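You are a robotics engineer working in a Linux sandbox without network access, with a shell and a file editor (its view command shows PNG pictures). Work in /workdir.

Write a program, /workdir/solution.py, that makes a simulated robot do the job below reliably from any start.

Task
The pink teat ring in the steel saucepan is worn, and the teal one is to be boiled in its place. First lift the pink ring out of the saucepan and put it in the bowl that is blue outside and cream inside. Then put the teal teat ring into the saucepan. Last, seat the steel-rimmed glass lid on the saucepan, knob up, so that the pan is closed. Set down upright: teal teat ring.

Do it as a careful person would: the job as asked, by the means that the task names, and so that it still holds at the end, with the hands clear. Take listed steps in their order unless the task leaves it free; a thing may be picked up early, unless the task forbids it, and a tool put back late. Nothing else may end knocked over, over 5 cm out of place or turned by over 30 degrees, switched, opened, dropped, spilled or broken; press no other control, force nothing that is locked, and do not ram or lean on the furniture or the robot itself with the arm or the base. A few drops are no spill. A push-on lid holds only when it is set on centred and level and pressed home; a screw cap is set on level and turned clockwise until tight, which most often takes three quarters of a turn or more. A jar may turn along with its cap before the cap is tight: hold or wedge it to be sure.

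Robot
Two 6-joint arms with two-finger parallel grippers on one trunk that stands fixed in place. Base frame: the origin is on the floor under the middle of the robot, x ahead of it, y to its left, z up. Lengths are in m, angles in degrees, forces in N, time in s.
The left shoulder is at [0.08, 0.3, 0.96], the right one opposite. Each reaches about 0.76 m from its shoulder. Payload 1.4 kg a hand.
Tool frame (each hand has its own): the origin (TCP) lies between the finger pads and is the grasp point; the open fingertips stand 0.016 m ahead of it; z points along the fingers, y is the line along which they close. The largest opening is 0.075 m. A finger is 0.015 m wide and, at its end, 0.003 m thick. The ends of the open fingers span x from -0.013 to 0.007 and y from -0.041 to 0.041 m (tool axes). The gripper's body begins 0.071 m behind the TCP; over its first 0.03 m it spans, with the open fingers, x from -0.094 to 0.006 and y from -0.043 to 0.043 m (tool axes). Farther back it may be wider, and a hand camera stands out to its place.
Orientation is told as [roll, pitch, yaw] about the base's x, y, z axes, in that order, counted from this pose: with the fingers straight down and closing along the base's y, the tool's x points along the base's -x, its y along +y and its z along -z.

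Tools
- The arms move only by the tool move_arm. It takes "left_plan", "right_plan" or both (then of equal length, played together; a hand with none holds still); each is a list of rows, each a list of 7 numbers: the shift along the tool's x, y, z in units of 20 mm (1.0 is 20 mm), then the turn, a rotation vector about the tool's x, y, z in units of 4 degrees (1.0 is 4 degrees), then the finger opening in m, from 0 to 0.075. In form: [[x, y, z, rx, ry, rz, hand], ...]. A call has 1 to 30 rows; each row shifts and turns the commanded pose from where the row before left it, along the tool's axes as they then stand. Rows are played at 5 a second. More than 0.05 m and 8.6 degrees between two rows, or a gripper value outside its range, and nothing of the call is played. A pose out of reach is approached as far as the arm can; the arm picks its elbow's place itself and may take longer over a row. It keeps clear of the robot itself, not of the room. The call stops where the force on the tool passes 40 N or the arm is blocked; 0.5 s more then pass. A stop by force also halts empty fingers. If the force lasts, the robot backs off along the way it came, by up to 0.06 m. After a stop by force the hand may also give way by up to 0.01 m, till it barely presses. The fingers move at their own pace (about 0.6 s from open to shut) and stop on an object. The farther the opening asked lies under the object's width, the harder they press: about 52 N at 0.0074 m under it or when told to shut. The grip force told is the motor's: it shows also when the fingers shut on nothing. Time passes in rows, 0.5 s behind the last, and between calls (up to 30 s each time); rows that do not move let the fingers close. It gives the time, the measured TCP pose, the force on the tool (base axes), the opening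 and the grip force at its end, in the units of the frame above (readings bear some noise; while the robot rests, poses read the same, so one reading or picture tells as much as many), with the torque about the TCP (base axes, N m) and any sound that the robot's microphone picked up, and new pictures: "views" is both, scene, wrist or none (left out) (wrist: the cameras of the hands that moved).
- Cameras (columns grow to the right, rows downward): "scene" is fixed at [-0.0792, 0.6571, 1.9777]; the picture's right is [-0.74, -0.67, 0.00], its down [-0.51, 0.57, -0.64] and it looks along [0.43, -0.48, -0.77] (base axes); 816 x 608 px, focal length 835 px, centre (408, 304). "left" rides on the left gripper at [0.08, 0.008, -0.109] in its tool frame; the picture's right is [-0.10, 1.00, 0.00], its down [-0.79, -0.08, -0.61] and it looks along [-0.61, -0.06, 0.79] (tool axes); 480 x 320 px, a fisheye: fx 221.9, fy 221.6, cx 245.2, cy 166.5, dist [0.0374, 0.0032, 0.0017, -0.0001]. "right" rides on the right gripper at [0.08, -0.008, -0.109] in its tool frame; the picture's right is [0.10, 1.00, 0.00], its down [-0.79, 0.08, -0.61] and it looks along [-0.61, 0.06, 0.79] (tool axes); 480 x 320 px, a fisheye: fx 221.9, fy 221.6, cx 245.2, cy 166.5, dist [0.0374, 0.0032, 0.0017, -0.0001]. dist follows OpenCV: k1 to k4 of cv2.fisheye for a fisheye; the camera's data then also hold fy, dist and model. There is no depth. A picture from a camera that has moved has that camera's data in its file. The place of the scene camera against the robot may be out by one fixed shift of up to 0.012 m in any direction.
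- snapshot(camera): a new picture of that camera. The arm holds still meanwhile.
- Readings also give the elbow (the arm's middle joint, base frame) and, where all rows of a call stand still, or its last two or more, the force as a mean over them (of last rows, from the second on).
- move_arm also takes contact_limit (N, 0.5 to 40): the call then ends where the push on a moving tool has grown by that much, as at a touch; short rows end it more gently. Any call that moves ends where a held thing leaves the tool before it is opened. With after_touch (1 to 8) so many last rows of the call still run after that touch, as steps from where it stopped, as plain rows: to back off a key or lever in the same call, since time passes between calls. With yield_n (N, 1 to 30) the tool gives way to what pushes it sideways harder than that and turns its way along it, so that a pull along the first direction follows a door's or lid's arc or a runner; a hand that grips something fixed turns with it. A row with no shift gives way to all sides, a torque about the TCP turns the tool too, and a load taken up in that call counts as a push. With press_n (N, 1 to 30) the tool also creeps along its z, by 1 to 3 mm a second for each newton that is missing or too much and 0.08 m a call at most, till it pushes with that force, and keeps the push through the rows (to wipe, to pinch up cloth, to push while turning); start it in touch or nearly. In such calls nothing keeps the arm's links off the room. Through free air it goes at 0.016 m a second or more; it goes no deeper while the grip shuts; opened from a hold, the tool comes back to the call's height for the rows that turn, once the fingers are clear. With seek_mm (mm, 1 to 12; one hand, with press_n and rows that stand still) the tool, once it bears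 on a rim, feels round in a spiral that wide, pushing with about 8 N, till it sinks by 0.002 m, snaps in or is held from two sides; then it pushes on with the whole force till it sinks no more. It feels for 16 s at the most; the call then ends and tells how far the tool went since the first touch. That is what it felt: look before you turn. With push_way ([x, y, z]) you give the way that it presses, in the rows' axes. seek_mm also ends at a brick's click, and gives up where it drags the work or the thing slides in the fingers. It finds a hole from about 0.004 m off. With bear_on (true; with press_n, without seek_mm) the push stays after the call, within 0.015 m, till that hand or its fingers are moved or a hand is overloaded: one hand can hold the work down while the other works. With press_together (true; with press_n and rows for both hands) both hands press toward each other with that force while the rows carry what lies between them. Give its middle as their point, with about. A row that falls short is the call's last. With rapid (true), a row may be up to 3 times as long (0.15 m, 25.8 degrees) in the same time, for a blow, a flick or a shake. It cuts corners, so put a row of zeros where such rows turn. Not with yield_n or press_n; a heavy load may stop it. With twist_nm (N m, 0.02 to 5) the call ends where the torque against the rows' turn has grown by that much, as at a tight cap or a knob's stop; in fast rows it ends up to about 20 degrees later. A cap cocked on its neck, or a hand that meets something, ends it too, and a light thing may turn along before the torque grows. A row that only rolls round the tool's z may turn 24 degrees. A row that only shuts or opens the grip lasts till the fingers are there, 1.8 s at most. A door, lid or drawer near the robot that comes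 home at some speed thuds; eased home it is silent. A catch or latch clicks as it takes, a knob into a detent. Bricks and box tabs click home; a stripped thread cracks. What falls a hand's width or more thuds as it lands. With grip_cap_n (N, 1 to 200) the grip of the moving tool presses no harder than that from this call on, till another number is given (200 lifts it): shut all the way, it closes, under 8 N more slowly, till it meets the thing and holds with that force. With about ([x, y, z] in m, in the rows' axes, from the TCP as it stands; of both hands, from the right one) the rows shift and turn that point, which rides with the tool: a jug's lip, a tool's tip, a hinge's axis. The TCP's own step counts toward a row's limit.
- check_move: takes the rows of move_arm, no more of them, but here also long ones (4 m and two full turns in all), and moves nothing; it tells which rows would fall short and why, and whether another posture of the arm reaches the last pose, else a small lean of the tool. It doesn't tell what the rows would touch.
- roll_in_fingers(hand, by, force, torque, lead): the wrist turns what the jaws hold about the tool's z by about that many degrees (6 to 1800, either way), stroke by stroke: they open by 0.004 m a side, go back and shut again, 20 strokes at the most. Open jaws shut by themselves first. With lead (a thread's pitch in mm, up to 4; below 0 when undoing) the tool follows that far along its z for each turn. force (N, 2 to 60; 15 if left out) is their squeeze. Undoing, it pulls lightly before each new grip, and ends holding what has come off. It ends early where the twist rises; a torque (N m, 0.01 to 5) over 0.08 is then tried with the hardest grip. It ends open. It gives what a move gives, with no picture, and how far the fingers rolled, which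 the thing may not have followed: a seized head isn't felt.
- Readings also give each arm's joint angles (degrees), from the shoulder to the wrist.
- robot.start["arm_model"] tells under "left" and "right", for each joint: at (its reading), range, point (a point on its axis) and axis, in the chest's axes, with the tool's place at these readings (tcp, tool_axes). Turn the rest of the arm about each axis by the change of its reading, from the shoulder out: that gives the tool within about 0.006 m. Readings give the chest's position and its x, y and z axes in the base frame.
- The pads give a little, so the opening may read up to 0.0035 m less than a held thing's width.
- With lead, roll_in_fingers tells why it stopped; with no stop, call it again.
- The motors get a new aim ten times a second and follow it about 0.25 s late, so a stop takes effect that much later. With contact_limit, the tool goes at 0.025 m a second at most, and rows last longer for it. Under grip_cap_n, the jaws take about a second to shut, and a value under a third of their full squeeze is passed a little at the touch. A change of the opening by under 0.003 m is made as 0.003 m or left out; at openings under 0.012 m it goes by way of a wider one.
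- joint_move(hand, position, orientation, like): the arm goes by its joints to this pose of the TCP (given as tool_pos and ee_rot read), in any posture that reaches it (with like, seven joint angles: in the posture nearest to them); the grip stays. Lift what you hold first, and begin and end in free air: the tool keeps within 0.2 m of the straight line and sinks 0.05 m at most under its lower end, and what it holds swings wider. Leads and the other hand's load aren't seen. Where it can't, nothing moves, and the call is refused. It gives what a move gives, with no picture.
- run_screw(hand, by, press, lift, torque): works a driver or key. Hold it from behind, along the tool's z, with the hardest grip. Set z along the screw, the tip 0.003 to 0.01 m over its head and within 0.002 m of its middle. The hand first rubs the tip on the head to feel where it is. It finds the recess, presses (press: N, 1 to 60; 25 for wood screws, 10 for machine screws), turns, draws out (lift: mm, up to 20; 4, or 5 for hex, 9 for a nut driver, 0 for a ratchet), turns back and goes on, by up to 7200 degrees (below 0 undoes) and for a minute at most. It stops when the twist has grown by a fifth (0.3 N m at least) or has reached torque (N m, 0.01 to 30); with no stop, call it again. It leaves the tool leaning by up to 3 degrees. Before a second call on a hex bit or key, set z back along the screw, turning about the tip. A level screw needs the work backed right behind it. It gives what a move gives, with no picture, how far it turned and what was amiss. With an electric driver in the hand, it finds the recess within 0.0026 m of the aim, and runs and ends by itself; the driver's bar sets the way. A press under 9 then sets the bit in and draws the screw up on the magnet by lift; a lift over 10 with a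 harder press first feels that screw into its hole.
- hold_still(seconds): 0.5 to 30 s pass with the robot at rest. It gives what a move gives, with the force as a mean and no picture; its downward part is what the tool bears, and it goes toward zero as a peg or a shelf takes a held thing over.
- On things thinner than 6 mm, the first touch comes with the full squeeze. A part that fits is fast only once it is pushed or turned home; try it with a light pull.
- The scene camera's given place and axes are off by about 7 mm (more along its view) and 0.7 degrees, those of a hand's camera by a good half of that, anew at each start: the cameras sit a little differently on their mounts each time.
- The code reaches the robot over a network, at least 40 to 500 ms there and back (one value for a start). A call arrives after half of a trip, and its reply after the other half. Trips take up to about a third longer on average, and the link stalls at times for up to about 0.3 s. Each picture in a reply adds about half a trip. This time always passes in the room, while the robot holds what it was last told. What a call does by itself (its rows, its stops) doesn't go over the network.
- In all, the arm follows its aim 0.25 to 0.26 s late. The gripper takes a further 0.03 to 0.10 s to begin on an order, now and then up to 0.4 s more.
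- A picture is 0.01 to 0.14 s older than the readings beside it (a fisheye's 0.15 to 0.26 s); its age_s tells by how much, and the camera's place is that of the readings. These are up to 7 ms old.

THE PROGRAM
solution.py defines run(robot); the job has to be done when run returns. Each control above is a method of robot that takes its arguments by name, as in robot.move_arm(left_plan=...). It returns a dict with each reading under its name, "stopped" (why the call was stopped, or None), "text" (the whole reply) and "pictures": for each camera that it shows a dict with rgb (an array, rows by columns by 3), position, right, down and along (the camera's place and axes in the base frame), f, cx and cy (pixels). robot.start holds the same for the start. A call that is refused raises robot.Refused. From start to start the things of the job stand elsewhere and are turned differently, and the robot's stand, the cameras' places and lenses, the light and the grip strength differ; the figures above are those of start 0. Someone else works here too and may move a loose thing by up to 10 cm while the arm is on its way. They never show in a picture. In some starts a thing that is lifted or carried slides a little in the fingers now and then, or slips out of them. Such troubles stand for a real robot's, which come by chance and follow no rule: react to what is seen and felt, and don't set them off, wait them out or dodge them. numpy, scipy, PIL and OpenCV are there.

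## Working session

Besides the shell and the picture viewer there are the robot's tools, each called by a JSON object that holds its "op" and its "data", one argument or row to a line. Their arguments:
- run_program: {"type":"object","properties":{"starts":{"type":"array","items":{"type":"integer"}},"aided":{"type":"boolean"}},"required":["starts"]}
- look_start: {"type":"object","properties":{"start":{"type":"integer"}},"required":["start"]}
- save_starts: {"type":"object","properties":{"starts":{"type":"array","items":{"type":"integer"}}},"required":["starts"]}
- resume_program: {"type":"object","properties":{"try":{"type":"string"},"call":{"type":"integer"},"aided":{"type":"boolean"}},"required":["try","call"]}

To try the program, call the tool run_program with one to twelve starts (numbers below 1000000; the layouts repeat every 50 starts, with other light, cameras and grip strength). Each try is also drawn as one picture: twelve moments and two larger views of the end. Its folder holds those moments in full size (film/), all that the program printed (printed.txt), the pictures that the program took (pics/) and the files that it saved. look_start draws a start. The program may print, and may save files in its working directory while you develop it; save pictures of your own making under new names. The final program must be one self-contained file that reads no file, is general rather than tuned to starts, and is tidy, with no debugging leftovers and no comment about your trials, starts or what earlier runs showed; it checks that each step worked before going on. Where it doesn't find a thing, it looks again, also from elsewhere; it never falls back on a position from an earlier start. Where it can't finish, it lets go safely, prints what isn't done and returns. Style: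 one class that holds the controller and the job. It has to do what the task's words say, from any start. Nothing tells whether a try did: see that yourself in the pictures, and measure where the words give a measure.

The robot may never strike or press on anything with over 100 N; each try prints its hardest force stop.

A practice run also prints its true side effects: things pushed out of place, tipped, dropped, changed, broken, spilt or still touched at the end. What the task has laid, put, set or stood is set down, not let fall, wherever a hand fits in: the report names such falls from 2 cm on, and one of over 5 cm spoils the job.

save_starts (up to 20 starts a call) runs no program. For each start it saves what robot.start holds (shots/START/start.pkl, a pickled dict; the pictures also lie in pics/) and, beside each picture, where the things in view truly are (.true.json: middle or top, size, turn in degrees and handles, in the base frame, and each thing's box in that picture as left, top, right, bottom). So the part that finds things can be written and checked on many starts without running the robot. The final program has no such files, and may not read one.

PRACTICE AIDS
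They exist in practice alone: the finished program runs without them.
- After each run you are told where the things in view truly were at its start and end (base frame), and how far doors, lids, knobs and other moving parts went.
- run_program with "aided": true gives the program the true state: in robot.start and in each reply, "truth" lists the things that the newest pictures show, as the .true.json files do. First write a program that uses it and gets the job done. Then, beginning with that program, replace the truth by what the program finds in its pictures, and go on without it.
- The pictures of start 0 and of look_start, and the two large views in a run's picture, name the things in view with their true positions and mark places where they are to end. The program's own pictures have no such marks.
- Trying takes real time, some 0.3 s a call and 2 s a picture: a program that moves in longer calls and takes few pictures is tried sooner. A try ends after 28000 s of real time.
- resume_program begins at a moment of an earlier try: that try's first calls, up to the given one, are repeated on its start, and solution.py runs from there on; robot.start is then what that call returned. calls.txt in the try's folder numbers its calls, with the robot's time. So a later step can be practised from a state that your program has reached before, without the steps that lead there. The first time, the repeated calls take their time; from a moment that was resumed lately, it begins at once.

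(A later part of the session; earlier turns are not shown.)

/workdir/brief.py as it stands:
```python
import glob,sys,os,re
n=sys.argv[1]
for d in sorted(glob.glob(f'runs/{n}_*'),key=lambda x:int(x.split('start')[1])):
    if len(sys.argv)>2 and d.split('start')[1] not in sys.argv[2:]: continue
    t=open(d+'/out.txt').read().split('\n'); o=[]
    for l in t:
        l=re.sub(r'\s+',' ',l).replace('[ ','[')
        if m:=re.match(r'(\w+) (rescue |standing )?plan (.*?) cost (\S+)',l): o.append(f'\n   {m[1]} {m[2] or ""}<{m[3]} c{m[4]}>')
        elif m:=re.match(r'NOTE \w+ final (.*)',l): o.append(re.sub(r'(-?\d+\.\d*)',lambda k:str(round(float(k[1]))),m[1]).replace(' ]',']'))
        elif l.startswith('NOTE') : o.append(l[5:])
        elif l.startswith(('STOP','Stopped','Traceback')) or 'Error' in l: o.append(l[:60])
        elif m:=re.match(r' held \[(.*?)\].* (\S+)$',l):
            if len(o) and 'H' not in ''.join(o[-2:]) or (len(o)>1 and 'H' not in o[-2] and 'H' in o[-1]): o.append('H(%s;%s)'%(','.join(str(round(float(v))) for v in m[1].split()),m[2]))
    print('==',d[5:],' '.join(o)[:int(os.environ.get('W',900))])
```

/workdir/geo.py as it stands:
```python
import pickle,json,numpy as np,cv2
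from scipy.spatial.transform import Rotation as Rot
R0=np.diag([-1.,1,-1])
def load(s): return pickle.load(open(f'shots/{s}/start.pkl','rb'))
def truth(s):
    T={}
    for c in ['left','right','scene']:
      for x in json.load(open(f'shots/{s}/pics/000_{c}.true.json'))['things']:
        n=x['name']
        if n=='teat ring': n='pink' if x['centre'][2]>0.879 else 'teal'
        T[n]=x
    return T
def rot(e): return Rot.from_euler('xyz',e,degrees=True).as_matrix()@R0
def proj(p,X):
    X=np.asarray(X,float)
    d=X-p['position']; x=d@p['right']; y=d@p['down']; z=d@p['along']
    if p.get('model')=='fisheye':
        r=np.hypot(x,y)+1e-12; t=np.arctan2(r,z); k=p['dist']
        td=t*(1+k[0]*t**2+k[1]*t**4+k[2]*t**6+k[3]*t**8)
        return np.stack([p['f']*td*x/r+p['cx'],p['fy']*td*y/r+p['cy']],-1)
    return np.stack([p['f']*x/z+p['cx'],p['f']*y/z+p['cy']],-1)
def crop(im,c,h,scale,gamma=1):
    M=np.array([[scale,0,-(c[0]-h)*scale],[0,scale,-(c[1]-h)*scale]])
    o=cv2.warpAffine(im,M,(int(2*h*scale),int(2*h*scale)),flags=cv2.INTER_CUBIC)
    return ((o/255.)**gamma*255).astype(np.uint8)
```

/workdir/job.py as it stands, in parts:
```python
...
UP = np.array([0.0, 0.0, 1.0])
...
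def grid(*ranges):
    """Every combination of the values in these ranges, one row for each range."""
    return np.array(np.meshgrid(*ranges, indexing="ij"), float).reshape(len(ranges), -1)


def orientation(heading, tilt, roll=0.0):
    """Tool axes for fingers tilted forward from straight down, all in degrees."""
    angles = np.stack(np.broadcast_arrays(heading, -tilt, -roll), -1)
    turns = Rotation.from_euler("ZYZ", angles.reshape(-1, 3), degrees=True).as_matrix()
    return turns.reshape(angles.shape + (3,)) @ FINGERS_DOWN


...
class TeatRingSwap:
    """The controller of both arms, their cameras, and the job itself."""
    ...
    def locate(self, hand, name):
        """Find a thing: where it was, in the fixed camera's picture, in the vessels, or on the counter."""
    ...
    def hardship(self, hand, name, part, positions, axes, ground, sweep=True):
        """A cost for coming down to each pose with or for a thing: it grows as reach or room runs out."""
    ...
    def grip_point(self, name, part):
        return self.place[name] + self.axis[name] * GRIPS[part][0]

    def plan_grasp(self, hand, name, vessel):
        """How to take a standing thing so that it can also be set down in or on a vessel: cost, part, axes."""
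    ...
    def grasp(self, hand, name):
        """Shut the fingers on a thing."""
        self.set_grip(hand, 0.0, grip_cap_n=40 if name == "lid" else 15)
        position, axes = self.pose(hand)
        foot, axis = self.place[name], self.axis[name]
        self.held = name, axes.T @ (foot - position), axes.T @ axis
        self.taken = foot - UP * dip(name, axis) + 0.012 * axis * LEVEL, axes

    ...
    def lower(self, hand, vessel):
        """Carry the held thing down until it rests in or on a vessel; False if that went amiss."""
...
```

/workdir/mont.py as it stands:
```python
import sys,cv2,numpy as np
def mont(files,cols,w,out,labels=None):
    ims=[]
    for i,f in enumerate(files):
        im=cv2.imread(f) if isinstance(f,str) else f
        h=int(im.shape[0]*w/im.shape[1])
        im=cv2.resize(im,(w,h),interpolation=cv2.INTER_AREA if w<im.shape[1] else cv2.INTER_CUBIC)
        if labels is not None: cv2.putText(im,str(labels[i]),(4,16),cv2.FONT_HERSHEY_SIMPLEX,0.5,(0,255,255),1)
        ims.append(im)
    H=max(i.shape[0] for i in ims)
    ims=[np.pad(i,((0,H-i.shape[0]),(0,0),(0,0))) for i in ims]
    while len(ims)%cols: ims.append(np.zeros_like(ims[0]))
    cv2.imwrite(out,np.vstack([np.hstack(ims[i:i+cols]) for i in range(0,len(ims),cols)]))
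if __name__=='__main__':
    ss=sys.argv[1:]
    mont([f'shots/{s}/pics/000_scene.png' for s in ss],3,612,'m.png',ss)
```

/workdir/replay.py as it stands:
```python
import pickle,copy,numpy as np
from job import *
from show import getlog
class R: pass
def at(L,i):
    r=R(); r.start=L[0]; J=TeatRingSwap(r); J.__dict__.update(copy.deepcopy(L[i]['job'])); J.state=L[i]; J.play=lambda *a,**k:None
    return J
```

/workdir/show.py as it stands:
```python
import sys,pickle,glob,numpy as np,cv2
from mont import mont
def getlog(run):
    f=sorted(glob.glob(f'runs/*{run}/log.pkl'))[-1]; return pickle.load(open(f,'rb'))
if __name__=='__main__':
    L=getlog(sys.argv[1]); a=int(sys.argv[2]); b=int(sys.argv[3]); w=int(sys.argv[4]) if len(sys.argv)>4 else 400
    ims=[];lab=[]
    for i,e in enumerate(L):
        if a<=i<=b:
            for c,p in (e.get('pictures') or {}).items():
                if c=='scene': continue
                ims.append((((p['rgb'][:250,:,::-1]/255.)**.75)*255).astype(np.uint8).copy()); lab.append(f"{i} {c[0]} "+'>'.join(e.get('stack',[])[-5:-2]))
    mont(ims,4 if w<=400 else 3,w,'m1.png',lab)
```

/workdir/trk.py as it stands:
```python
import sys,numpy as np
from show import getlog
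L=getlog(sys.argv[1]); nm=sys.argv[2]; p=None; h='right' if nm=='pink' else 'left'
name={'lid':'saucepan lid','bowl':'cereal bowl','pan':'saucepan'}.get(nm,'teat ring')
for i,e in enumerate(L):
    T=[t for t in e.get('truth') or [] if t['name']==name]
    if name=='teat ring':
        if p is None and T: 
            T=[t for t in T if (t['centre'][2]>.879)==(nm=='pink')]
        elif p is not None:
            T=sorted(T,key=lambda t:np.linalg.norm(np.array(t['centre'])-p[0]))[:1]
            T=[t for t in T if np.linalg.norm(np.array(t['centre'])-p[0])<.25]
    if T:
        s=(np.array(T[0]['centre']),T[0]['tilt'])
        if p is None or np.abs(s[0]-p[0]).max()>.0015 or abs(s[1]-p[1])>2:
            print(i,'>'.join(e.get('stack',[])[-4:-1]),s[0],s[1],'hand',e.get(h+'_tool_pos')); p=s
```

```bash
cd /workdir && W=900 python brief.py 029 625 626 627 629 631 633 634 635 | tr -d '\n' | sed 's/==/\n==/g; s/   / /g'; echo; for d in runs/029_*; do n=$(grep -c "^locate.*False" $d/out.txt); [ $n -gt 0 ] && echo $d $n; done; grep -H "^check lid" runs/029_*/out.txt | awk '$NF>1.5' | cut -c1-90
```

```text
== 029_start625  pink <0.0 20.0 0.0 c2.0> [3 -1 4] [-2 -1 -3] H(-2,0,4;0.0112) H(-2,0,4;0.0111)  teal <0.0 52.0 0.0 c11.2>  teal <0.0 40.0 0.0 c5.4> [-2 0 1] H(0,0,6;0.0103) H(0,0,6;0.0103)  lid <0.0 46.0 0.0 c4.6> [0 0 2] H(-2,0,8;0.0404) STOPPED 106 stopped in row 6 (left hand): the held thing lef lost lid  lid <0.0 46.0 0.0 c4.6> [0 1 2] H(-2,0,8;0.0402) STOPPED 126 stopped in row 6 (left hand): the held thing lef lost lid  lid <0.0 46.0 0.0 c4.6> [0 0 2] H(-2,0,8;0.0404) H(-2,0,8;0.0404)
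== 029_start626  pink <0.0 24.0 0.0 c2.4> [-4 -1 0] [0 0 -1] H(0,0,6;0.0108) H(0,0,6;0.0108)  teal <0.0 40.0 0.0 c5.7>  teal <0.0 36.0 0.0 c3.6> [0 0 4] [1 1 -2] H(4,1,5;0.0089) H(5,0,4;0.0089)  lid <0.0 40.0 0.0 c4.2> [-1 1 2] H(-1,0,8;0.0405) STOPPED 110 stopped in row 9 (left hand): the held thing lef lost lid  lid <0.0 40.0 0.0 c4.1> [-1 0 2] H(-1,0,8;0.0402) H(-1,0,8;0.0402)
== 029_start627  pink <0.0 30.0 0.0 c3.0> [0 0 2] H(3,0,7;0.0102) H(3,0,7;0.0102)  teal <0.0 50.0 0.0 c11.0> [0 0 4] [-8 0 -3] [1 0 -6]  teal <0.0 50.0 0.0 c11.0> [-1 0 3] H(-2,0,8;0.0109) H(-3,1,11;0.0109)  lid <0.0 36.0 0.0 c3.6> [-2 0 2] H(-2,0,8;0.0403) H(-2,0,7;0.0403)
== 029_start629  pink <0.0 28.0 0.0 c2.8> [0 2 2] H(2,0,8;0.0101) H(1,0,9;0.0101)  teal <0.0 48.0 0.0 c10.8>  teal <0.0 54.0 0.0 c11.4> [-5 0 4] [2 0 -1] H(3,-1,4;0.0097) H(2,0,7;0.0097)  lid <0.0 32.0 0.0 c3.2> [-2 0 1] H(-3,0,7;0.0403) H(-4,0,7;0.0403)
== 029_start631  pink <0.0 36.0 0.0 c3.6> [0 -1 5] [-4 0 -3] [2 0 -4] H(2,0,0;0.0101) H(2,0,-1;0.0101)  teal <0.0 38.0 0.0 c4.1> [-3 1 3] H(-3,0,11;0.0107) H(-3,0,11;0.0107)  lid <0.0 44.0 0.0 c4.4>  lid <0.0 44.0 0.0 c4.4> [-1 0 3] H(4,0,9;0.04) H(4,0,9;0.04)
== 029_start633  pink <0.0 28.0 0.0 c2.8> [-2 1 2] H(-1,0,9;0.0101) H(-2,0,9;0.0101)  teal <0.0 38.0 0.0 c4.8>  teal <0.0 38.0 0.0 c3.9> [0 0 4] [-2 -1 -2] H(0,0,5;0.011) H(0,0,6;0.011)  lid <0.0 32.0 0.0 c3.2> [0 1 3] H(2,0,9;0.04) H(2,0,9;0.04)
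== 029_start634  pink <0.0 34.0 0.0 c3.4> [2 0 3] H(0,0,6;0.011) H(0,0,6;0.011)  teal <0.0 60.0 0.0 c12.0> [-4 -1 2] [3 0 1] H(1,-1,5;0.0099) H(0,0,8;0.0099)  lid <0.0 40.0 0.0 c4.0> [3 1 3] [1 0 -1] H(0,0,6;0.0403) STOPPED 101 stopped in row 9 (left hand): the held thing lef lost lid  lid <0.0 40.0 0.0 c4.0> [2 0 3] H(4,0,9;0.04) H(4,0,9;0.04)
== 029_start635  pink <0.0 24.0 0.0 c2.4> [0 1 2] H(2,0,6;0.0105) H(1,0,6;0.0105)  teal <0.0 52.0 0.0 c11.2> [-3 -1 3] H(0,0,10;0.01) H(-1,0,14;0.01) not firm -0.0007 0.0137 0.01  teal standing <[0.71 0.247 0.852] 15.0 58.0 c0.6>  teal <0.0 48.0 0.0 c10.8> [-1 -1 4] H(-2,-1,8;0.011) H(-3,0,10;0.0107)  lid <0.0 38.0 0.0 c3.8> [-5 0 1] [0 0 0] H(2,0,7;0.0403) H(2,0,6;0.0403)
runs/029_start631 1
runs/029_start632 1
```

{"op": "run_program", "data": {
  "starts": [637,638,639,640,641,642,643,644,645,646,647,648],
  "aided": true
}}

```text
start 637: the program ran to its end; ended at 249 s after 156 calls; force stops 0; side effects: none; picture: runs/030_start637/film.png
truly, at the start (base frame, m): teat ring middle [0.55, -0.02, 0.881], turned -90.0 degrees; cereal bowl middle [0.514, -0.356, 0.884], turned 70.0 degrees; teat ring middle [0.781, 0.13, 0.876], turned 52.0 degrees; saucepan middle [0.633, -0.02, 0.899], turned 0.0 degrees; saucepan lid middle [0.564, 0.289, 0.879], turned 49.0 degrees; top drawer middle [0.599, 0.147, 0.706], slid to 0.0 (shut 0.0, open 0.38); teat cover middle [0.687, 0.533, 0.875], turned -90.0 degrees; kitchen scale tare button middle [0.682, -0.429, 0.869], slid to -0.0 (shut 0.0, open 0.002); pan cupboard left door middle [0.419, -0.336, 0.454], turned to 0.0 degrees (shut 0.0, open 100.0)
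truly, at the end (base frame, m): teat ring middle [0.513, -0.355, 0.884], turned -128.0 degrees; cereal bowl middle [0.514, -0.356, 0.884], turned 70.0 degrees; teat ring middle [0.548, -0.016, 0.881], turned 37.0 degrees; saucepan middle [0.633, -0.02, 0.899], turned 0.0 degrees; saucepan lid middle [0.55, -0.021, 0.965], turned 13.0 degrees
truly, parts that move: top drawer slides from 0 (shut) to 380 (open) mm: 0 at the start, 0 to 0 on the way, 0 at the end; kitchen scale tare button slides from 0 (shut) to 2 (open) mm: -0 at the start, -0 to -0 on the way, -0 at the end; pan cupboard left door turns from 0 (shut) to 100 (open) degrees: 0 at the start, 0 to 0 on the way, 0 at the end; microwave door turns from 0 (shut) to 100 (open) degrees: 0 at the start, 0 to 0 on the way, 0 at the end; kettle switch turns from 0 (shut) to 14 (open) degrees: 0 at the start, 0 to 0 on the way, 0 at the end; kettle lid turns from 0 (shut) to 85 (open) degrees: -0 at the start, -0 to -0 on the way, -0 at the end; middle drawer slides from 0 (shut) to 380 (open) mm: 0 at the start, 0 to 0 on the way, 0 at the end

start 638: the program ran to its end; ended at 154 s after 87 calls; force stops 0; side effects: teat ring was dragged, not carried; picture: runs/030_start638/film.png
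truly, at the start (base frame, m): teat ring middle [0.55, 0.08, 0.881], turned -90.0 degrees; cereal bowl middle [0.519, -0.155, 0.884], turned 132.0 degrees; teat ring middle [0.787, 0.214, 0.876], turned 8.0 degrees; saucepan middle [0.633, 0.08, 0.899], turned 0.0 degrees; saucepan lid middle [0.524, 0.434, 0.879], turned 104.0 degrees; top drawer middle [0.599, 0.247, 0.706], slid to 0.0 (shut 0.0, open 0.38); kitchen scale middle [0.765, -0.27, 0.859], turned -87.0 degrees; pan cupboard left door middle [0.419, -0.236, 0.454], turned to 0.0 degrees (shut 0.0, open 100.0); microwave door middle [0.718, -0.584, 0.991], turned to 0.0 degrees (shut 0.0, open 100.0); teat cover middle [0.687, 0.633, 0.875], turned -90.0 degrees
truly, at the end (base frame, m): teat ring middle [0.52, -0.156, 0.884], turned -111.0 degrees; cereal bowl middle [0.519, -0.155, 0.884], turned 132.0 degrees; teat ring middle [0.872, 0.237, 0.876], turned 8.0 degrees; saucepan middle [0.633, 0.08, 0.899], turned 0.0 degrees; saucepan lid middle [0.524, 0.434, 0.879], turned 104.0 degrees
truly, parts that move: top drawer slides from 0 (shut) to 380 (open) mm: 0 at the start, 0 to 0 on the way, 0 at the end; pan cupboard left door turns from 0 (shut) to 100 (open) degrees: 0 at the start, 0 to 0 on the way, 0 at the end; microwave door turns from 0 (shut) to 100 (open) degrees: 0 at the start, 0 to 0 on the way, 0 at the end; kitchen scale tare button slides from 0 (shut) to 2 (open) mm: -0 at the start, -0 to -0 on the way, -0 at the end; kettle switch turns from 0 (shut) to 14 (open) degrees: 0 at the start, 0 to 0 on the way, 0 at the end

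start 639: the program ran to its end; ended at 164 s after 110 calls; force stops 0; side effects: none; picture: runs/030_start639/film.png
truly, at the start (base frame, m): teat ring middle [0.5, 0.03, 0.881], turned -90.0 degrees; cereal bowl middle [0.492, -0.262, 0.884], turned 167.0 degrees; teat ring middle [0.704, 0.162, 0.876], turned 95.0 degrees; saucepan middle [0.583, 0.03, 0.899], turned 0.0 degrees; saucepan lid middle [0.585, 0.345, 0.879], turned 104.0 degrees; top drawer middle [0.549, 0.197, 0.706], slid to 0.0 (shut 0.0, open 0.38); kitchen scale tare button middle [0.632, -0.379, 0.869], slid to -0.0 (shut 0.0, open 0.002); teat cover middle [0.637, 0.583, 0.875], turned -90.0 degrees; spare teat cover middle [0.8, 0.25, 0.875], turned -90.0 degrees; kitchen scale middle [0.715, -0.32, 0.859], turned -87.0 degrees; pan cupboard left door middle [0.369, -0.286, 0.454], turned to 0.0 degrees (shut 0.0, open 100.0); middle drawer middle [0.539, 0.197, 0.478], slid to 0.0 (shut 0.0, open 0.38)
truly, at the end (base frame, m): teat ring middle [0.492, -0.262, 0.884], turned -122.0 degrees; cereal bowl middle [0.492, -0.262, 0.884], turned 167.0 degrees; teat ring middle [0.5, 0.034, 0.881], turned 77.0 degrees; saucepan middle [0.583, 0.03, 0.899], turned 0.0 degrees; saucepan lid middle [0.5, 0.03, 0.965], turned 67.0 degrees; kitchen scale tare button middle [0.632, -0.379, 0.869], slid to -0.0 (shut 0.0, open 0.002)
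truly, parts that move: top drawer slides from 0 (shut) to 380 (open) mm: 0 at the start, 0 to 0 on the way, 0 at the end; kitchen scale tare button slides from 0 (shut) to 2 (open) mm: -0 at the start, -0 to -0 on the way, -0 at the end; pan cupboard left door turns from 0 (shut) to 100 (open) degrees: 0 at the start, 0 to 0 on the way, 0 at the end; middle drawer slides from 0 (shut) to 380 (open) mm: 0 at the start, 0 to 0 on the way, 0 at the end; microwave door turns from 0 (shut) to 100 (open) degrees: 0 at the start, 0 to 0 on the way, 0 at the end; kettle lid turns from 0 (shut) to 85 (open) degrees: -0 at the start, -0 to -0 on the way, -0 at the end; kettle switch turns from 0 (shut) to 14 (open) degrees: 0 at the start, 0 to 0 on the way, 0 at the end

start 640: the program ran to its end; ended at 269 s after 154 calls; force stops 0; side effects: none; picture: runs/030_start640/film.png
truly, at the start (base frame, m): teat ring middle [0.6, 0.03, 0.881], turned -90.0 degrees; cereal bowl middle [0.569, -0.283, 0.884], turned 120.0 degrees; teat ring middle [0.715, 0.294, 0.876], turned 40.0 degrees; saucepan middle [0.683, 0.03, 0.899], turned 0.0 degrees; saucepan lid middle [0.501, 0.348, 0.879], turned 171.0 degrees; top drawer middle [0.649, 0.197, 0.706], slid to 0.0 (shut 0.0, open 0.38); kitchen scale tare button middle [0.732, -0.379, 0.869], slid to -0.0 (shut 0.0, open 0.002); kitchen scale middle [0.815, -0.32, 0.859], turned -87.0 degrees; pan cupboard left door middle [0.469, -0.286, 0.454], turned to 0.0 degrees (shut 0.0, open 100.0); teat cover middle [0.737, 0.583, 0.875], turned -90.0 degrees
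truly, at the end (base frame, m): teat ring middle [0.567, -0.285, 0.884], turned -120.0 degrees; cereal bowl middle [0.569, -0.283, 0.884], turned 120.0 degrees; teat ring middle [0.597, 0.03, 0.881], turned 15.0 degrees; saucepan middle [0.683, 0.03, 0.899], turned 0.0 degrees; saucepan lid middle [0.6, 0.029, 0.965], turned 137.0 degrees
truly, parts that move: top drawer slides from 0 (shut) to 380 (open) mm: 0 at the start, 0 to 0 on the way, 0 at the end; kitchen scale tare button slides from 0 (shut) to 2 (open) mm: -0 at the start, -0 to -0 on the way, -0 at the end; pan cupboard left door turns from 0 (shut) to 100 (open) degrees: 0 at the start, 0 to 0 on the way, 0 at the end; microwave door turns from 0 (shut) to 100 (open) degrees: 0 at the start, 0 to 0 on the way, 0 at the end; kettle switch turns from 0 (shut) to 14 (open) degrees: 0 at the start, 0 to 0 on the way, 0 at the end; kettle lid turns from 0 (shut) to 85 (open) degrees: -0 at the start, -0 to -0 on the way, -0 at the end; middle drawer slides from 0 (shut) to 380 (open) mm: 0 at the start, 0 to 0 on the way, 0 at the end

start 641: the program ran to its end; ended at 169 s after 116 calls; force stops 0; side effects: none; picture: runs/030_start641/film.png
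truly, at the start (base frame, m): teat ring middle [0.5, 0.03, 0.881], turned -90.0 degrees; cereal bowl middle [0.493, -0.182, 0.884], turned -178.0 degrees; teat ring middle [0.755, 0.17, 0.876], turned -120.0 degrees; saucepan middle [0.583, 0.03, 0.899], turned 0.0 degrees; saucepan lid middle [0.573, 0.38, 0.879], turned 35.0 degrees; top drawer middle [0.549, 0.197, 0.706], slid to 0.0 (shut 0.0, open 0.38); kitchen scale tare button middle [0.632, -0.379, 0.869], slid to -0.0 (shut 0.0, open 0.002); teat cover middle [0.637, 0.583, 0.875], turned -90.0 degrees; spare teat cover middle [0.8, 0.25, 0.875], turned -90.0 degrees; kitchen scale middle [0.715, -0.32, 0.859], turned -87.0 degrees; pan cupboard left door middle [0.369, -0.286, 0.454], turned to 0.0 degrees (shut 0.0, open 100.0); middle drawer middle [0.539, 0.197, 0.478], slid to 0.0 (shut 0.0, open 0.38)
truly, at the end (base frame, m): teat ring middle [0.493, -0.183, 0.884], turned -112.0 degrees; cereal bowl middle [0.493, -0.182, 0.884], turned -178.0 degrees; teat ring middle [0.497, 0.034, 0.881], turned -141.0 degrees; saucepan middle [0.583, 0.03, 0.899], turned 0.0 degrees; saucepan lid middle [0.501, 0.03, 0.966], turned -7.0 degrees; kitchen scale tare button middle [0.632, -0.379, 0.869], slid to -0.0 (shut 0.0, open 0.002)
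truly, parts that move: top drawer slides from 0 (shut) to 380 (open) mm: 0 at the start, 0 to 0 on the way, 0 at the end; kitchen scale tare button slides from 0 (shut) to 2 (open) mm: -0 at the start, -0 to -0 on the way, -0 at the end; pan cupboard left door turns from 0 (shut) to 100 (open) degrees: 0 at the start, 0 to 0 on the way, 0 at the end; middle drawer slides from 0 (shut) to 380 (open) mm: 0 at the start, 0 to 0 on the way, 0 at the end; kettle lid turns from 0 (shut) to 85 (open) degrees: -0 at the start, -0 to -0 on the way, -0 at the end; kettle switch turns from 0 (shut) to 14 (open) degrees: 0 at the start, 0 to 0 on the way, 0 at the end

start 642: the program ran to its end; ended at 197 s after 133 calls; force stops 0; side effects: none; picture: runs/030_start642/film.png
truly, at the start (base frame, m): teat ring middle [0.55, 0.08, 0.881], turned -90.0 degrees; cereal bowl middle [0.467, -0.255, 0.884], turned -1.0 degrees; teat ring middle [0.703, 0.321, 0.876], turned -1.0 degrees; saucepan middle [0.633, 0.08, 0.899], turned 0.0 degrees; saucepan lid middle [0.521, 0.36, 0.879], turned -105.0 degrees; top drawer middle [0.599, 0.247, 0.706], slid to 0.0 (shut 0.0, open 0.38); kitchen scale tare button middle [0.682, -0.329, 0.869], slid to -0.0 (shut 0.0, open 0.002); teat cover middle [0.687, 0.633, 0.875], turned -90.0 degrees
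truly, at the end (base frame, m): teat ring middle [0.475, -0.256, 0.884], turned -125.0 degrees; cereal bowl middle [0.467, -0.255, 0.884], turned -1.0 degrees; teat ring middle [0.55, 0.08, 0.881], turned -28.0 degrees; saucepan middle [0.633, 0.08, 0.899], turned 0.0 degrees; saucepan lid middle [0.55, 0.081, 0.965], turned -139.0 degrees
truly, parts that move: top drawer slides from 0 (shut) to 380 (open) mm: 0 at the start, 0 to 0 on the way, 0 at the end; kitchen scale tare button slides from 0 (shut) to 2 (open) mm: -0 at the start, -0 to -0 on the way, -0 at the end; microwave door turns from 0 (shut) to 100 (open) degrees: 0 at the start, 0 to 0 on the way, 0 at the end; kettle switch turns from 0 (shut) to 14 (open) degrees: 0 at the start, 0 to 0 on the way, 0 at the end; kettle lid turns from 0 (shut) to 85 (open) degrees: -0 at the start, -0 to -0 on the way, -0 at the end; middle drawer slides from 0 (shut) to 380 (open) mm: 0 at the start, 0 to 0 on the way, 0 at the end

start 643: the program ran to its end; ended at 199 s after 140 calls; force stops 0; side effects: none; picture: runs/030_start643/film.png
truly, at the start (base frame, m): teat ring middle [0.55, 0.03, 0.881], turned -90.0 degrees; cereal bowl middle [0.444, -0.224, 0.884], turned 29.0 degrees; teat ring middle [0.713, 0.212, 0.876], turned -160.0 degrees; saucepan middle [0.633, 0.03, 0.899], turned 0.0 degrees; saucepan lid middle [0.498, 0.373, 0.879], turned -122.0 degrees; top drawer middle [0.599, 0.197, 0.706], slid to 0.0 (shut 0.0, open 0.38); kitchen scale tare button middle [0.682, -0.379, 0.869], slid to -0.0 (shut 0.0, open 0.002); teat cover middle [0.687, 0.583, 0.875], turned -90.0 degrees; pan cupboard left door middle [0.419, -0.286, 0.454], turned to 0.0 degrees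 (shut 0.0, open 100.0)
truly, at the end (base frame, m): teat ring middle [0.447, -0.224, 0.884], turned -113.0 degrees; cereal bowl middle [0.444, -0.224, 0.884], turned 29.0 degrees; teat ring middle [0.547, 0.029, 0.881], turned 180.0 degrees; saucepan middle [0.633, 0.03, 0.899], turned 0.0 degrees; saucepan lid middle [0.551, 0.03, 0.966], turned -149.0 degrees
truly, parts that move: top drawer slides from 0 (shut) to 380 (open) mm: 0 at the start, 0 to 0 on the way, 0 at the end; kitchen scale tare button slides from 0 (shut) to 2 (open) mm: -0 at the start, -0 to -0 on the way, -0 at the end; pan cupboard left door turns from 0 (shut) to 100 (open) degrees: 0 at the start, 0 to 0 on the way, 0 at the end; kettle switch turns from 0 (shut) to 14 (open) degrees: 0 at the start, 0 to 0 on the way, 0 at the end; middle drawer slides from 0 (shut) to 380 (open) mm: 0 at the start, 0 to 0 on the way, 0 at the end

start 644: the program ran to its end; ended at 160 s after 113 calls; force stops 0; side effects: none; picture: runs/030_start644/film.png
truly, at the start (base frame, m): teat ring middle [0.5, -0.02, 0.881], turned -90.0 degrees; cereal bowl middle [0.466, -0.388, 0.884], turned -179.0 degrees; teat ring middle [0.724, 0.116, 0.876], turned 94.0 degrees; saucepan middle [0.583, -0.02, 0.899], turned 0.0 degrees; saucepan lid middle [0.518, 0.206, 0.879], turned -88.0 degrees; top drawer middle [0.549, 0.147, 0.706], slid to 0.0 (shut 0.0, open 0.38); teat cover middle [0.637, 0.533, 0.875], turned -90.0 degrees; kitchen scale tare button middle [0.632, -0.429, 0.869], slid to -0.0 (shut 0.0, open 0.002); spare teat cover middle [0.8, 0.2, 0.875], turned -90.0 degrees; kitchen scale middle [0.715, -0.37, 0.859], turned -87.0 degrees; pan cupboard left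 door middle [0.369, -0.336, 0.454], turned to 0.0 degrees (shut 0.0, open 100.0)
truly, at the end (base frame, m): teat ring middle [0.477, -0.388, 0.884], turned -133.0 degrees; cereal bowl middle [0.466, -0.388, 0.884], turned -179.0 degrees; teat ring middle [0.499, -0.014, 0.881], turned 64.0 degrees; saucepan middle [0.583, -0.02, 0.899], turned 0.0 degrees; saucepan lid middle [0.499, -0.021, 0.966], turned -114.0 degrees; kitchen scale tare button middle [0.632, -0.429, 0.869], slid to -0.0 (shut 0.0, open 0.002)
truly, parts that move: top drawer slides from 0 (shut) to 380 (open) mm: 0 at the start, 0 to 0 on the way, 0 at the end; kitchen scale tare button slides from 0 (shut) to 2 (open) mm: -0 at the start, -0 to -0 on the way, -0 at the end; pan cupboard left door turns from 0 (shut) to 100 (open) degrees: 0 at the start, 0 to 0 on the way, 0 at the end; microwave door turns from 0 (shut) to 100 (open) degrees: 0 at the start, 0 to 0 on the way, 0 at the end; kettle switch turns from 0 (shut) to 14 (open) degrees: 0 at the start, 0 to 0 on the way, 0 at the end; middle drawer slides from 0 (shut) to 380 (open) mm: 0 at the start, 0 to 0 on the way, 0 at the end

start 645: the program ran to its end; ended at 220 s after 142 calls; force stops 0; side effects: none; picture: runs/030_start645/film.png
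truly, at the start (base frame, m): teat ring middle [0.5, 0.03, 0.881], turned -90.0 degrees; cereal bowl middle [0.461, -0.294, 0.884], turned -31.0 degrees; teat ring middle [0.621, 0.233, 0.876], turned 158.0 degrees; saucepan middle [0.583, 0.03, 0.899], turned 0.0 degrees; saucepan lid middle [0.444, 0.37, 0.879], turned -13.0 degrees; top drawer middle [0.549, 0.197, 0.706], slid to 0.0 (shut 0.0, open 0.38); kitchen scale tare button middle [0.632, -0.379, 0.869], slid to -0.0 (shut 0.0, open 0.002); kitchen scale middle [0.715, -0.32, 0.859], turned -87.0 degrees; pan cupboard left door middle [0.369, -0.286, 0.454], turned to 0.0 degrees (shut 0.0, open 100.0); teat cover middle [0.637, 0.583, 0.875], turned -90.0 degrees
truly, at the end (base frame, m): teat ring middle [0.461, -0.294, 0.884], turned -125.0 degrees; cereal bowl middle [0.461, -0.294, 0.884], turned -31.0 degrees; teat ring middle [0.497, 0.033, 0.881], turned 134.0 degrees; saucepan middle [0.583, 0.03, 0.899], turned 0.0 degrees; saucepan lid middle [0.501, 0.029, 0.966], turned -56.0 degrees; kitchen scale tare button middle [0.632, -0.379, 0.869], slid to -0.0 (shut 0.0, open 0.002)
truly, parts that move: top drawer slides from 0 (shut) to 380 (open) mm: 0 at the start, 0 to 0 on the way, 0 at the end; kitchen scale tare button slides from 0 (shut) to 2 (open) mm: -0 at the start, -0 to -0 on the way, -0 at the end; pan cupboard left door turns from 0 (shut) to 100 (open) degrees: 0 at the start, 0 to 0 on the way, 0 at the end; microwave door turns from 0 (shut) to 100 (open) degrees: 0 at the start, 0 to 0 on the way, 0 at the end; kettle switch turns from 0 (shut) to 14 (open) degrees: 0 at the start, 0 to 0 on the way, 0 at the end; middle drawer slides from 0 (shut) to 380 (open) mm: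 0 at the start, 0 to 0 on the way, 0 at the end

start 646: the program ran to its end; ended at 239 s after 123 calls; force stops 0; side effects: none; picture: runs/030_start646/film.png
truly, at the start (base frame, m): teat ring middle [0.5, -0.02, 0.881], turned -90.0 degrees; cereal bowl middle [0.377, -0.213, 0.884], turned -88.0 degrees; teat ring middle [0.681, 0.211, 0.876], turned 168.0 degrees; saucepan middle [0.583, -0.02, 0.899], turned 0.0 degrees; saucepan lid middle [0.454, 0.292, 0.879], turned 2.0 degrees; kitchen scale tare button middle [0.632, -0.429, 0.869], slid to -0.0 (shut 0.0, open 0.002); kitchen scale middle [0.715, -0.37, 0.859], turned -87.0 degrees; measuring jug middle [0.83, -0.247, 0.922], turned -90.0 degrees; top drawer middle [0.549, 0.147, 0.706], slid to 0.0 (shut 0.0, open 0.38); teat cover middle [0.637, 0.533, 0.875], turned -90.0 degrees; microwave door middle [0.668, -0.684, 0.991], turned to 0.0 degrees (shut 0.0, open 100.0); kettle base middle [0.86, -0.04, 0.861], turned -90.0 degrees; pan cupboard left door middle [0.369, -0.336, 0.454], turned to 0.0 degrees (shut 0.0, open 100.0)
truly, at the end (base frame, m): teat ring middle [0.381, -0.214, 0.884], turned -107.0 degrees; cereal bowl middle [0.377, -0.213, 0.884], turned -88.0 degrees; teat ring middle [0.495, -0.02, 0.881], turned 142.0 degrees; saucepan middle [0.583, -0.02, 0.899], turned 0.0 degrees; saucepan lid middle [0.501, -0.02, 0.965], turned -29.0 degrees; kitchen scale tare button middle [0.632, -0.429, 0.869], slid to -0.0 (shut 0.0, open 0.002)
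truly, parts that move: kitchen scale tare button slides from 0 (shut) to 2 (open) mm: -0 at the start, -0 to -0 on the way, -0 at the end; top drawer slides from 0 (shut) to 380 (open) mm: 0 at the start, 0 to 0 on the way, 0 at the end; microwave door turns from 0 (shut) to 100 (open) degrees: 0 at the start, 0 to 0 on the way, 0 at the end; pan cupboard left door turns from 0 (shut) to 100 (open) degrees: 0 at the start, 0 to 0 on the way, 0 at the end; kettle lid turns from 0 (shut) to 85 (open) degrees: -0 at the start, -0 to -0 on the way, -0 at the end; kettle switch turns from 0 (shut) to 14 (open) degrees: 0 at the start, 0 to 0 on the way, 0 at the end

start 647: the program ran to its end; ended at 189 s after 118 calls; force stops 0; side effects: none; picture: runs/030_start647/film.png
truly, at the start (base frame, m): teat ring middle [0.55, 0.03, 0.881], turned -90.0 degrees; cereal bowl middle [0.471, -0.307, 0.884], turned -54.0 degrees; teat ring middle [0.764, 0.223, 0.876], turned -166.0 degrees; saucepan middle [0.633, 0.03, 0.899], turned 0.0 degrees; saucepan lid middle [0.601, 0.355, 0.879], turned 157.0 degrees; top drawer middle [0.599, 0.197, 0.706], slid to 0.0 (shut 0.0, open 0.38); kitchen scale tare button middle [0.682, -0.379, 0.869], slid to -0.0 (shut 0.0, open 0.002); teat cover middle [0.687, 0.583, 0.875], turned -90.0 degrees; pan cupboard left door middle [0.419, -0.286, 0.454], turned to 0.0 degrees (shut 0.0, open 100.0)
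truly, at the end (base frame, m): teat ring middle [0.474, -0.308, 0.884], turned -126.0 degrees; cereal bowl middle [0.471, -0.307, 0.884], turned -54.0 degrees; teat ring middle [0.547, 0.032, 0.881], turned 169.0 degrees; saucepan middle [0.633, 0.03, 0.899], turned 0.0 degrees; saucepan lid middle [0.55, 0.031, 0.966], turned 128.0 degrees
truly, parts that move: top drawer slides from 0 (shut) to 380 (open) mm: 0 at the start, 0 to 0 on the way, 0 at the end; kitchen scale tare button slides from 0 (shut) to 2 (open) mm: -0 at the start, -0 to -0 on the way, -0 at the end; pan cupboard left door turns from 0 (shut) to 100 (open) degrees: 0 at the start, 0 to 0 on the way, 0 at the end; microwave door turns from 0 (shut) to 100 (open) degrees: 0 at the start, 0 to 0 on the way, 0 at the end; kettle switch turns from 0 (shut) to 14 (open) degrees: 0 at the start, 0 to 0 on the way, 0 at the end; kettle lid turns from 0 (shut) to 85 (open) degrees: -0 at the start, -0 to -0 on the way, -0 at the end

start 648: the program ran to its end; ended at 172 s after 114 calls; force stops 0; side effects: none; picture: runs/030_start648/film.png
truly, at the start (base frame, m): teat ring middle [0.5, 0.03, 0.881], turned -90.0 degrees; cereal bowl middle [0.437, -0.327, 0.884], turned 161.0 degrees; teat ring middle [0.689, 0.2, 0.876], turned -53.0 degrees; saucepan middle [0.583, 0.03, 0.899], turned 0.0 degrees; saucepan lid middle [0.516, 0.257, 0.879], turned 78.0 degrees; top drawer middle [0.549, 0.197, 0.706], slid to 0.0 (shut 0.0, open 0.38); kitchen scale tare button middle [0.632, -0.379, 0.869], slid to -0.0 (shut 0.0, open 0.002); teat cover middle [0.637, 0.583, 0.875], turned -90.0 degrees; spare teat cover middle [0.8, 0.25, 0.875], turned -90.0 degrees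; kitchen scale middle [0.715, -0.32, 0.859], turned -87.0 degrees; pan cupboard left door middle [0.369, -0.286, 0.454], turned to 0.0 degrees (shut 0.0, open 100.0); middle drawer middle [0.539, 0.197, 0.478], slid to 0.0 (shut 0.0, open 0.38)
truly, at the end (base frame, m): teat ring middle [0.437, -0.326, 0.884], turned -131.0 degrees; cereal bowl middle [0.437, -0.327, 0.884], turned 161.0 degrees; teat ring middle [0.5, 0.034, 0.881], turned -80.0 degrees; saucepan middle [0.583, 0.03, 0.899], turned 0.0 degrees; saucepan lid middle [0.5, 0.03, 0.965], turned 51.0 degrees; kitchen scale tare button middle [0.632, -0.379, 0.869], slid to -0.0 (shut 0.0, open 0.002)
truly, parts that move: top drawer slides from 0 (shut) to 380 (open) mm: 0 at the start, 0 to 0 on the way, 0 at the end; kitchen scale tare button slides from 0 (shut) to 2 (open) mm: -0 at the start, -0 to -0 on the way, -0 at the end; pan cupboard left door turns from 0 (shut) to 100 (open) degrees: 0 at the start, 0 to 0 on the way, 0 at the end; middle drawer slides from 0 (shut) to 380 (open) mm: 0 at the start, 0 to 0 on the way, 0 at the end; microwave door turns from 0 (shut) to 100 (open) degrees: 0 at the start, 0 to 0 on the way, 0 at the end; kettle switch turns from 0 (shut) to 14 (open) degrees: 0 at the start, 0 to 0 on the way, 0 at the end
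```

```bash
cd /workdir && sed -n '/^locate teal/,$p' runs/030_start638/out.txt | cut -c1-150 | head -40; python trk.py 030_start638 teal | head -30; W=700 python brief.py 030 637 640 642 643 645 646 | tr -d '\n' | sed 's/==/\n==/g; s/   / /g'
```

```text
locate teal 0.0 True s1.12 [ 1.4 -2.3  3.3] [0. 0. 1.]
locate teal 0.0 True s1.12 [-0.  -0.1 -0. ] [0. 0. 1.]
check teal [236.3 138.   -5. ] 0.0
teal plan 0.0 66.0 25.0 cost 24.7 reach 0.0133 room 0.0159
teal 0.07 True s1.12 [52.8 14.7  6. ] [0. 0. 1.] err [ 2.9 -0.6  3.1]
locate teal 0.0 True s1.07 [29.4 15.1 -5.9] [0. 0. 1.]
locate teal 0.0 True s1.07 [ 1.2 -0.   0. ] [0. 0. 1.]
check teal [319.8 167.7  -5. ] 0.0
teal plan -90.0 10.0 -45.0 cost inf reach -1.0000 room 0.0000
locate teal 0.0 True s1.07 [0.1 0.3 0. ] [0. 0. 1.]
check teal [319.9 168.   -5. ] 0.0
teal plan -90.0 10.0 -45.0 cost inf reach -1.0000 room 0.0000
locate teal 0.0 True s1.09 [ 0.2 -0.  -0. ] [0. 0. 1.]
check teal [320. 168.  -5.] 0.0
teal plan -90.0 10.0 -45.0 cost inf reach -1.0000 room 0.0000
locate teal 0.0 True s1.08 [-0.9 -0.1  0. ] [0. 0. 1.]
check teal [319.2 167.9  -5. ] 0.0
teal plan -90.0 10.0 -45.0 cost inf reach -1.0000 room 0.0000
locate teal 0.0 True s1.08 [-0.2 -0.8 -0. ] [0. 0. 1.]
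check teal [319.  167.1  -5. ] 0.0
teal plan -90.0 10.0 -45.0 cost inf reach -1.0000 room 0.0000
locate teal 0.0 True s1.07 [-0.1  0.   0. ] [0. 0. 1.]
check teal [318.8 167.2  -5. ] 0.0
teal plan -90.0 10.0 -45.0 cost inf reach -1.0000 room 0.0000
locate teal 0.0 True s1.08 [ 0.4 -0.   0. ] [0. 0. 1.]
check teal [319.3 167.1  -5. ] 0.0
teal plan -90.0 10.0 -45.0 cost inf reach -1.0000 room 0.0000
locate teal 0.0 True s1.08 [ 0.2 -0.3  0. ] [0. 0. 1.]
check teal [319.5 166.9  -5. ] 0.0
teal plan -90.0 10.0 -45.0 cost inf reach -1.0000 room 0.0000
locate teal 0.0 True s1.08 [ 0.1  0.5 -0. ] [0. 0. 1.]
check teal [319.6 167.4  -5. ] 0.0
teal plan -90.0 10.0 -45.0 cost inf reach -1.0000 room 0.0000
locate teal 0.0 True s1.07 [-0.1 -0.2  0. ] [0. 0. 1.]
check teal [319.5 167.2  -5. ] 0.0
teal plan -90.0 10.0 -45.0 cost inf reach -1.0000 room 0.0000
locate teal 0.0 True s1.08 [ 0.2 -0.2 -0. ] [0. 0. 1.]
check teal [319.7 167.   -5. ] 0.0
Stopped: the teal could not be set down in its place. Not done: stand the teal ring in the saucepan; seat the lid on the saucepan.
0  [0.787 0.214 0.876] 0 hand [0.3982, 0.2999, 0.8861]
61 approach>see>look [0.86  0.233 0.876] 1 hand [0.7327, 0.2208, 0.9804]
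62 pick>lift>move [0.872 0.237 0.876] 0 hand [0.6948, 0.2257, 1.0261]

== 030_start637  pink <0.0 30.0 0.0 c3.0> [0 1 2] H(4,-1,7;0.0104) H(3,0,7;0.0104)  teal <0.0 68.0 30.0 c34.3> [2 1 2] H(2,1,8;0.012) H(3,1,10;0.0096)  lid <0.0 46.0 0.0 c4.6> [1 -2 2] H(4,0,9;0.04) STOPPED 97 stopped in row 7 (left hand): the held thing left lost lid  lid <0.0 46.0 0.0 c4.6> [0 0 3] H(2,0,9;0.04) STOPPED 117 stopped in row 9 (left hand): the held thing lef lost lid  lid <0.0 46.0 0.0 c4.6> [-10 0 2] [2 0 -1] H(5,0,5;0.04) H(5,0,7;0.04)
== 030_start640  pink <0.0 42.0 0.0 c11.0> [4 1 3] [2 1 1] not firm 0.0013 0.0052 0.0117  pink <0.0 42.0 -5.0 c9.6> [0 -1 2] H(2,-1,10;0.0101) H(2,-1,9;0.0101)  teal <0.0 46.0 0.0 c10.6> [1 -2 6] [-5 -2 -3] [0 0 -6]  teal <0.0 46.0 0.0 c10.6> [1 1 3] H(-1,0,6;0.0103) H(-1,0,7;0.0103)  lid <0.0 48.0 0.0 c4.8> [-5 0 3] [3 -1 0] [2 0 -1] H(2,0,6;0.0403) H(2,0,6;0.0403)
== 030_start642  pink <0.0 38.0 0.0 c4.7> [4 2 3] [3 -2 1] not firm -0.0042 0.0008 0.0221  pink <0.0 38.0 0.0 c6.6> [2 2 2] H(2,0,8;0.01) H(6,0,9;0.0092)  teal <0.0 42.0 0.0 c9.7>  teal <0.0 44.0 0.0 c10.4> [-2 -1 -1] H(0,0,6;0.0101) H(0,0,7;0.0101)  lid <0.0 36.0 0.0 c3.6> [1 0 2] H(5,0,8;0.04) H(4,0,8;0.04)
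== 030_start643  pink <0.0 36.0 0.0 c3.6> [0 1 2] H(1,0,7;0.0104) H(2,0,5;0.0104)  teal <0.0 50.0 0.0 c11.0> [-1 0 2] H(0,-1,8;0.0101) H(0,0,9;0.0101)  lid <0.0 42.0 0.0 c4.2>  lid <0.0 42.0 0.0 c4.2> [0 1 2] H(1,0,9;0.04) STOPPED 105 stopped in row 6 (left hand): the held thing lef lost lid  lid <0.0 42.0 0.0 c4.2> [-5 0 2] [0 0 1] H(1,0,7;0.04) H(1,0,7;0.04)
== 030_start645  pink <0.0 28.0 0.0 c2.8> [0 0 3] H(2,0,5;0.0108) H(1,-1,5;0.0108) detour  teal <0.0 32.0 0.0 c3.2> [3 -1 2] [0 0 -1] H(1,1,5;0.012) not firm 0.0008 0.0051 0.012  teal <0.0 32.0 0.0 c3.2> [1 -3 3] [2 -2 1] H(3,0,5;0.0102) H(3,0,6;0.0102)  lid <0.0 34.0 0.0 c3.4> [-3 -1 2] [0 1 1] H(0,0,7;0.0402) H(0,0,7;0.0402)
== 030_start646  pink <0.0 26.0 0.0 c2.6> [1 2 3] H(3,0,9;0.0099) H(3,0,9;0.0099)  teal <0.0 44.0 0.0 c10.4>  teal <0.0 36.0 0.0 c3.6> [-1 0 3] H(-1,0,10;0.0104) H(-2,0,10;0.0104)  lid <0.0 40.0 0.0 c4.0> [-6 -1 2] [1 -1 0] H(2,0,7;0.04) H(2,0,7;0.04)
```

```bash
cd /workdir && cat t_far.py | head -20; cat > t_dist.py <<'E'
import glob,pickle,sys,numpy as np
n=0
for d in sorted(glob.glob('runs/0*_start*')):
    if int(d[5:8])<16: continue
    try: L=pickle.load(open(d+'/log.pkl','rb'))
    except Exception: continue
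    n+=1
    first=None; last=None
    for i,e in enumerate(L):
        st=e.get('stack') or []
        if i and 'job' in e and e['job']['held'] and e['job']['held'][0]=='teal': break
        for t in e.get('truth') or []:
            if t['name']=='teat ring' and abs(t['centre'][2]-.876)<.002 and t['centre'][1]>0.0 and t['tilt']<5:
                c=np.array(t['centre']); first=c if first is None else first; last=c
    if first is not None and np.linalg.norm(first-last)>.012:
        r=lambda c:np.hypot(c[0]-.06,c[1]-.3)
        print(d[5:],np.round((last-first)[:2]*1000),'r %.3f -> %.3f'%(r(first),r(last)))
print(n)
E
python t_dist.py
```

```text
from replay import *
import geo
for s in [0,37,13]:
  for e in (-.008,0,.008,.016):
    r=R(); r.start=geo.load(s); J=TeatRingSwap(r); T=geo.truth(s)
    P={'pan':np.array(T['saucepan']['centre'])-[.083,0,0],'lid':np.array(T['saucepan lid']['centre']),'teal':np.array(T['teal']['centre'])+[e,0,0]}
    J.place={n:np.r_[p[:2],.85] for n,p in P.items()}; J.axis={n:UP for n in P}; J.handle[0]=1; print(s,e,end=' ')
    J.plan_grasp('left','teal','pan')
016_start208 [-36.  90.] r 0.682 -> 0.628
016_start25 [45. 62.] r 0.669 -> 0.694
019_start326 [44. 50.] r 0.608 -> 0.646
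019_start333 [ 55. -84.] r 0.618 -> 0.682
020_start330 [-11. -76.] r 0.644 -> 0.654
020_start335 [ 35. -85.] r 0.673 -> 0.724
020_start336 [-26.  60.] r 0.635 -> 0.612
021_start350 [-34.  86.] r 0.747 -> 0.708
021_start367 [-80.  34.] r 0.724 -> 0.638
027_start607 [-90. -30.] r 0.674 -> 0.590
028_start618 [-70.  -8.] r 0.536 -> 0.466
028_start624 [25. 70.] r 0.722 -> 0.742
029_start625 [-38.  57.] r 0.669 -> 0.615
029_start626 [-46. -63.] r 0.608 -> 0.577
029_start629 [24. 56.] r 0.656 -> 0.679
029_start633 [-15.  94.] r 0.618 -> 0.607
030_start638 [85. 23.] r 0.732 -> 0.814
030_start646 [-40.  38.] r 0.627 -> 0.583
128
```

```bash
cd /workdir && cat > t_max.py <<'E'
from replay import *
import geo
r=R(); r.start=geo.load(0); J=TeatRingSwap(r)
for d in np.arange(.72,.80,.01):
    J.place={'pan':np.array([.55,.03,.85]),'teal':np.array([.06+d,.3,.85])}; J.axis={n:UP for n in J.place}; J.handle[0]=1; print('%.2f'%d,end=' ')
    J.plan_grasp('left','teal','pan')
    tilt,roll=grid(range(50,96,2),range(-110,111,5))
    A=orientation(0*tilt,tilt,roll)
    for bite in (.007,.012):
        c=J.hardship('left','teal','teat',J.grip_point('teal','teat')-A@[0,0,bite],A,.85); i=c.argmin()
        print('      wide',bite,tilt[i],roll[i],'%.1f %.4f %.4f'%(c[i],J.dbg[0][i],J.dbg[1][i]))
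E
python t_max.py; python - <<'E'
import geo,numpy as np
r=sorted(np.hypot(*(np.array(geo.truth(s)['teal']['centre'][:2])-[.06,.3])) for s in range(50)); print(np.round(r,3))
rng=np.random.default_rng(0); r=np.array(r)
for rm in (.75,.76,.77,.78):
    a=rng.uniform(0,2*np.pi,(2000,1)); d=rng.uniform(.055,.1,(2000,1)); print(rm,(np.hypot(r+d*np.cos(a),d*np.sin(a))>rm).mean())
E
```

```text
0.72 teal plan 0.0 64.0 15.0 cost 20.2 reach 0.0123 room 0.0151
      wide 0.007 54.0 -110.0 0.0 0.0182 0.0367
      wide 0.012 54.0 -110.0 0.0 0.0217 0.0397
0.73 teal plan -10.0 66.0 25.0 cost 29.1 reach 0.0108 room 0.0159
      wide 0.007 58.0 -110.0 0.0 0.0189 0.0323
      wide 0.012 56.0 -110.0 0.0 0.0175 0.0386
0.74 teal plan -10.0 70.0 35.0 cost 37.5 reach 0.0147 room 0.0141
      wide 0.007 62.0 -110.0 0.0 0.0182 0.0247
      wide 0.012 60.0 -110.0 0.0 0.0178 0.0309
0.75 teal plan -10.0 72.0 40.0 cost 47.2 reach 0.0110 room 0.0141
      wide 0.007 68.0 -105.0 0.0 0.0176 0.0187
      wide 0.012 64.0 -110.0 0.0 0.0166 0.0231
0.76 teal plan -10.0 74.0 45.0 cost 62.7 reach 0.0067 room 0.0148
      wide 0.007 74.0 -95.0 2.3 0.0131 0.0160
      wide 0.012 72.0 -100.0 0.0 0.0166 0.0189
0.77 teal plan -10.0 78.0 45.0 cost 110.2 reach 0.0039 room 0.0053
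      wide 0.007 82.0 60.0 22.2 0.0066 0.0123
      wide 0.012 80.0 60.0 8.4 0.0094 0.0156
0.78 teal plan -90.0 10.0 -45.0 cost inf reach -1.0000 room 0.0000
      wide 0.007 50.0 -110.0 inf -0.0528 0.0000
      wide 0.012 82.0 60.0 39.6 0.0016 0.0130
0.79 teal plan -90.0 10.0 -45.0 cost inf reach -1.0000 room 0.0000
      wide 0.007 50.0 -110.0 inf -0.0626 0.0000
      wide 0.012 50.0 -110.0 inf -0.0594 0.0000
0.80 teal plan -90.0 10.0 -45.0 cost inf reach -1.0000 room 0.0000
      wide 0.007 50.0 -110.0 inf -0.0725 0.0000
      wide 0.012 50.0 -110.0 inf -0.0692 0.0000
[0.536 0.544 0.559 0.565 0.579 0.586 0.599 0.608 0.617 0.618 0.624 0.625
 0.627 0.635 0.637 0.638 0.64  0.64  0.643 0.644 0.648 0.652 0.653 0.655
 0.656 0.656 0.656 0.659 0.659 0.66  0.667 0.669 0.673 0.673 0.674 0.68
 0.682 0.686 0.687 0.689 0.707 0.708 0.71  0.722 0.724 0.725 0.729 0.732
 0.741 0.747]
0.75 0.10637
0.76 0.08504
0.77 0.06216
0.78 0.04758
```

```bash
cd /workdir && sed -i 's/grip_cap_n=40 if name == "lid" else 15/grip_cap_n=200 if name == "lid" else 15/' job.py && python - <<'E'
from show import getlog
L=getlog('029_start625')
for i in range(102,108):
    e=L[i]; print(i,e['stack'][-3:],e['time'],e['left_tool_pos'],e['left_finger_gap'],e['left_grip_force'],e['left_force'],e['stopped'],[l for l in e['text'].split('\n') if 'sound' in l.lower() or 'thud' in l])
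E
```

```text
102 ['approach', 'move', 'play'] 166.9 [0.4197, 0.2572, 0.9021] 0.0748 0.1 [-0.1, 0.0, 2.4] None []
103 ['see', 'look', 'play'] 167.9 [0.4197, 0.2571, 0.9021] 0.0748 0.1 [-0.1, 0.6, 2.5] None []
104 ['grasp', 'set_grip', 'play'] 170.6 [0.4192, 0.2578, 0.9001] 0.0404 40.3 [0.6, 1.2, 2.3] None []
105 ['holds_well', 'look', 'play'] 171.5 [0.4192, 0.2578, 0.9001] 0.0404 40.4 [-0.1, 0.3, 1.3] None []
106 ['lift', 'move', 'play'] 174.8 [0.4185, 0.2563, 0.9772] 0.0 39.2 [-1.4, 1.5, -0.3] stopped in row 6 (left hand): the held thing left the tool; the commanded pose is now the measured one []
107 ['lift', 'move', 'play'] 176.2 [0.4185, 0.2564, 0.9772] 0.0 37.9 [0.5, 0.5, -0.8] None []
```

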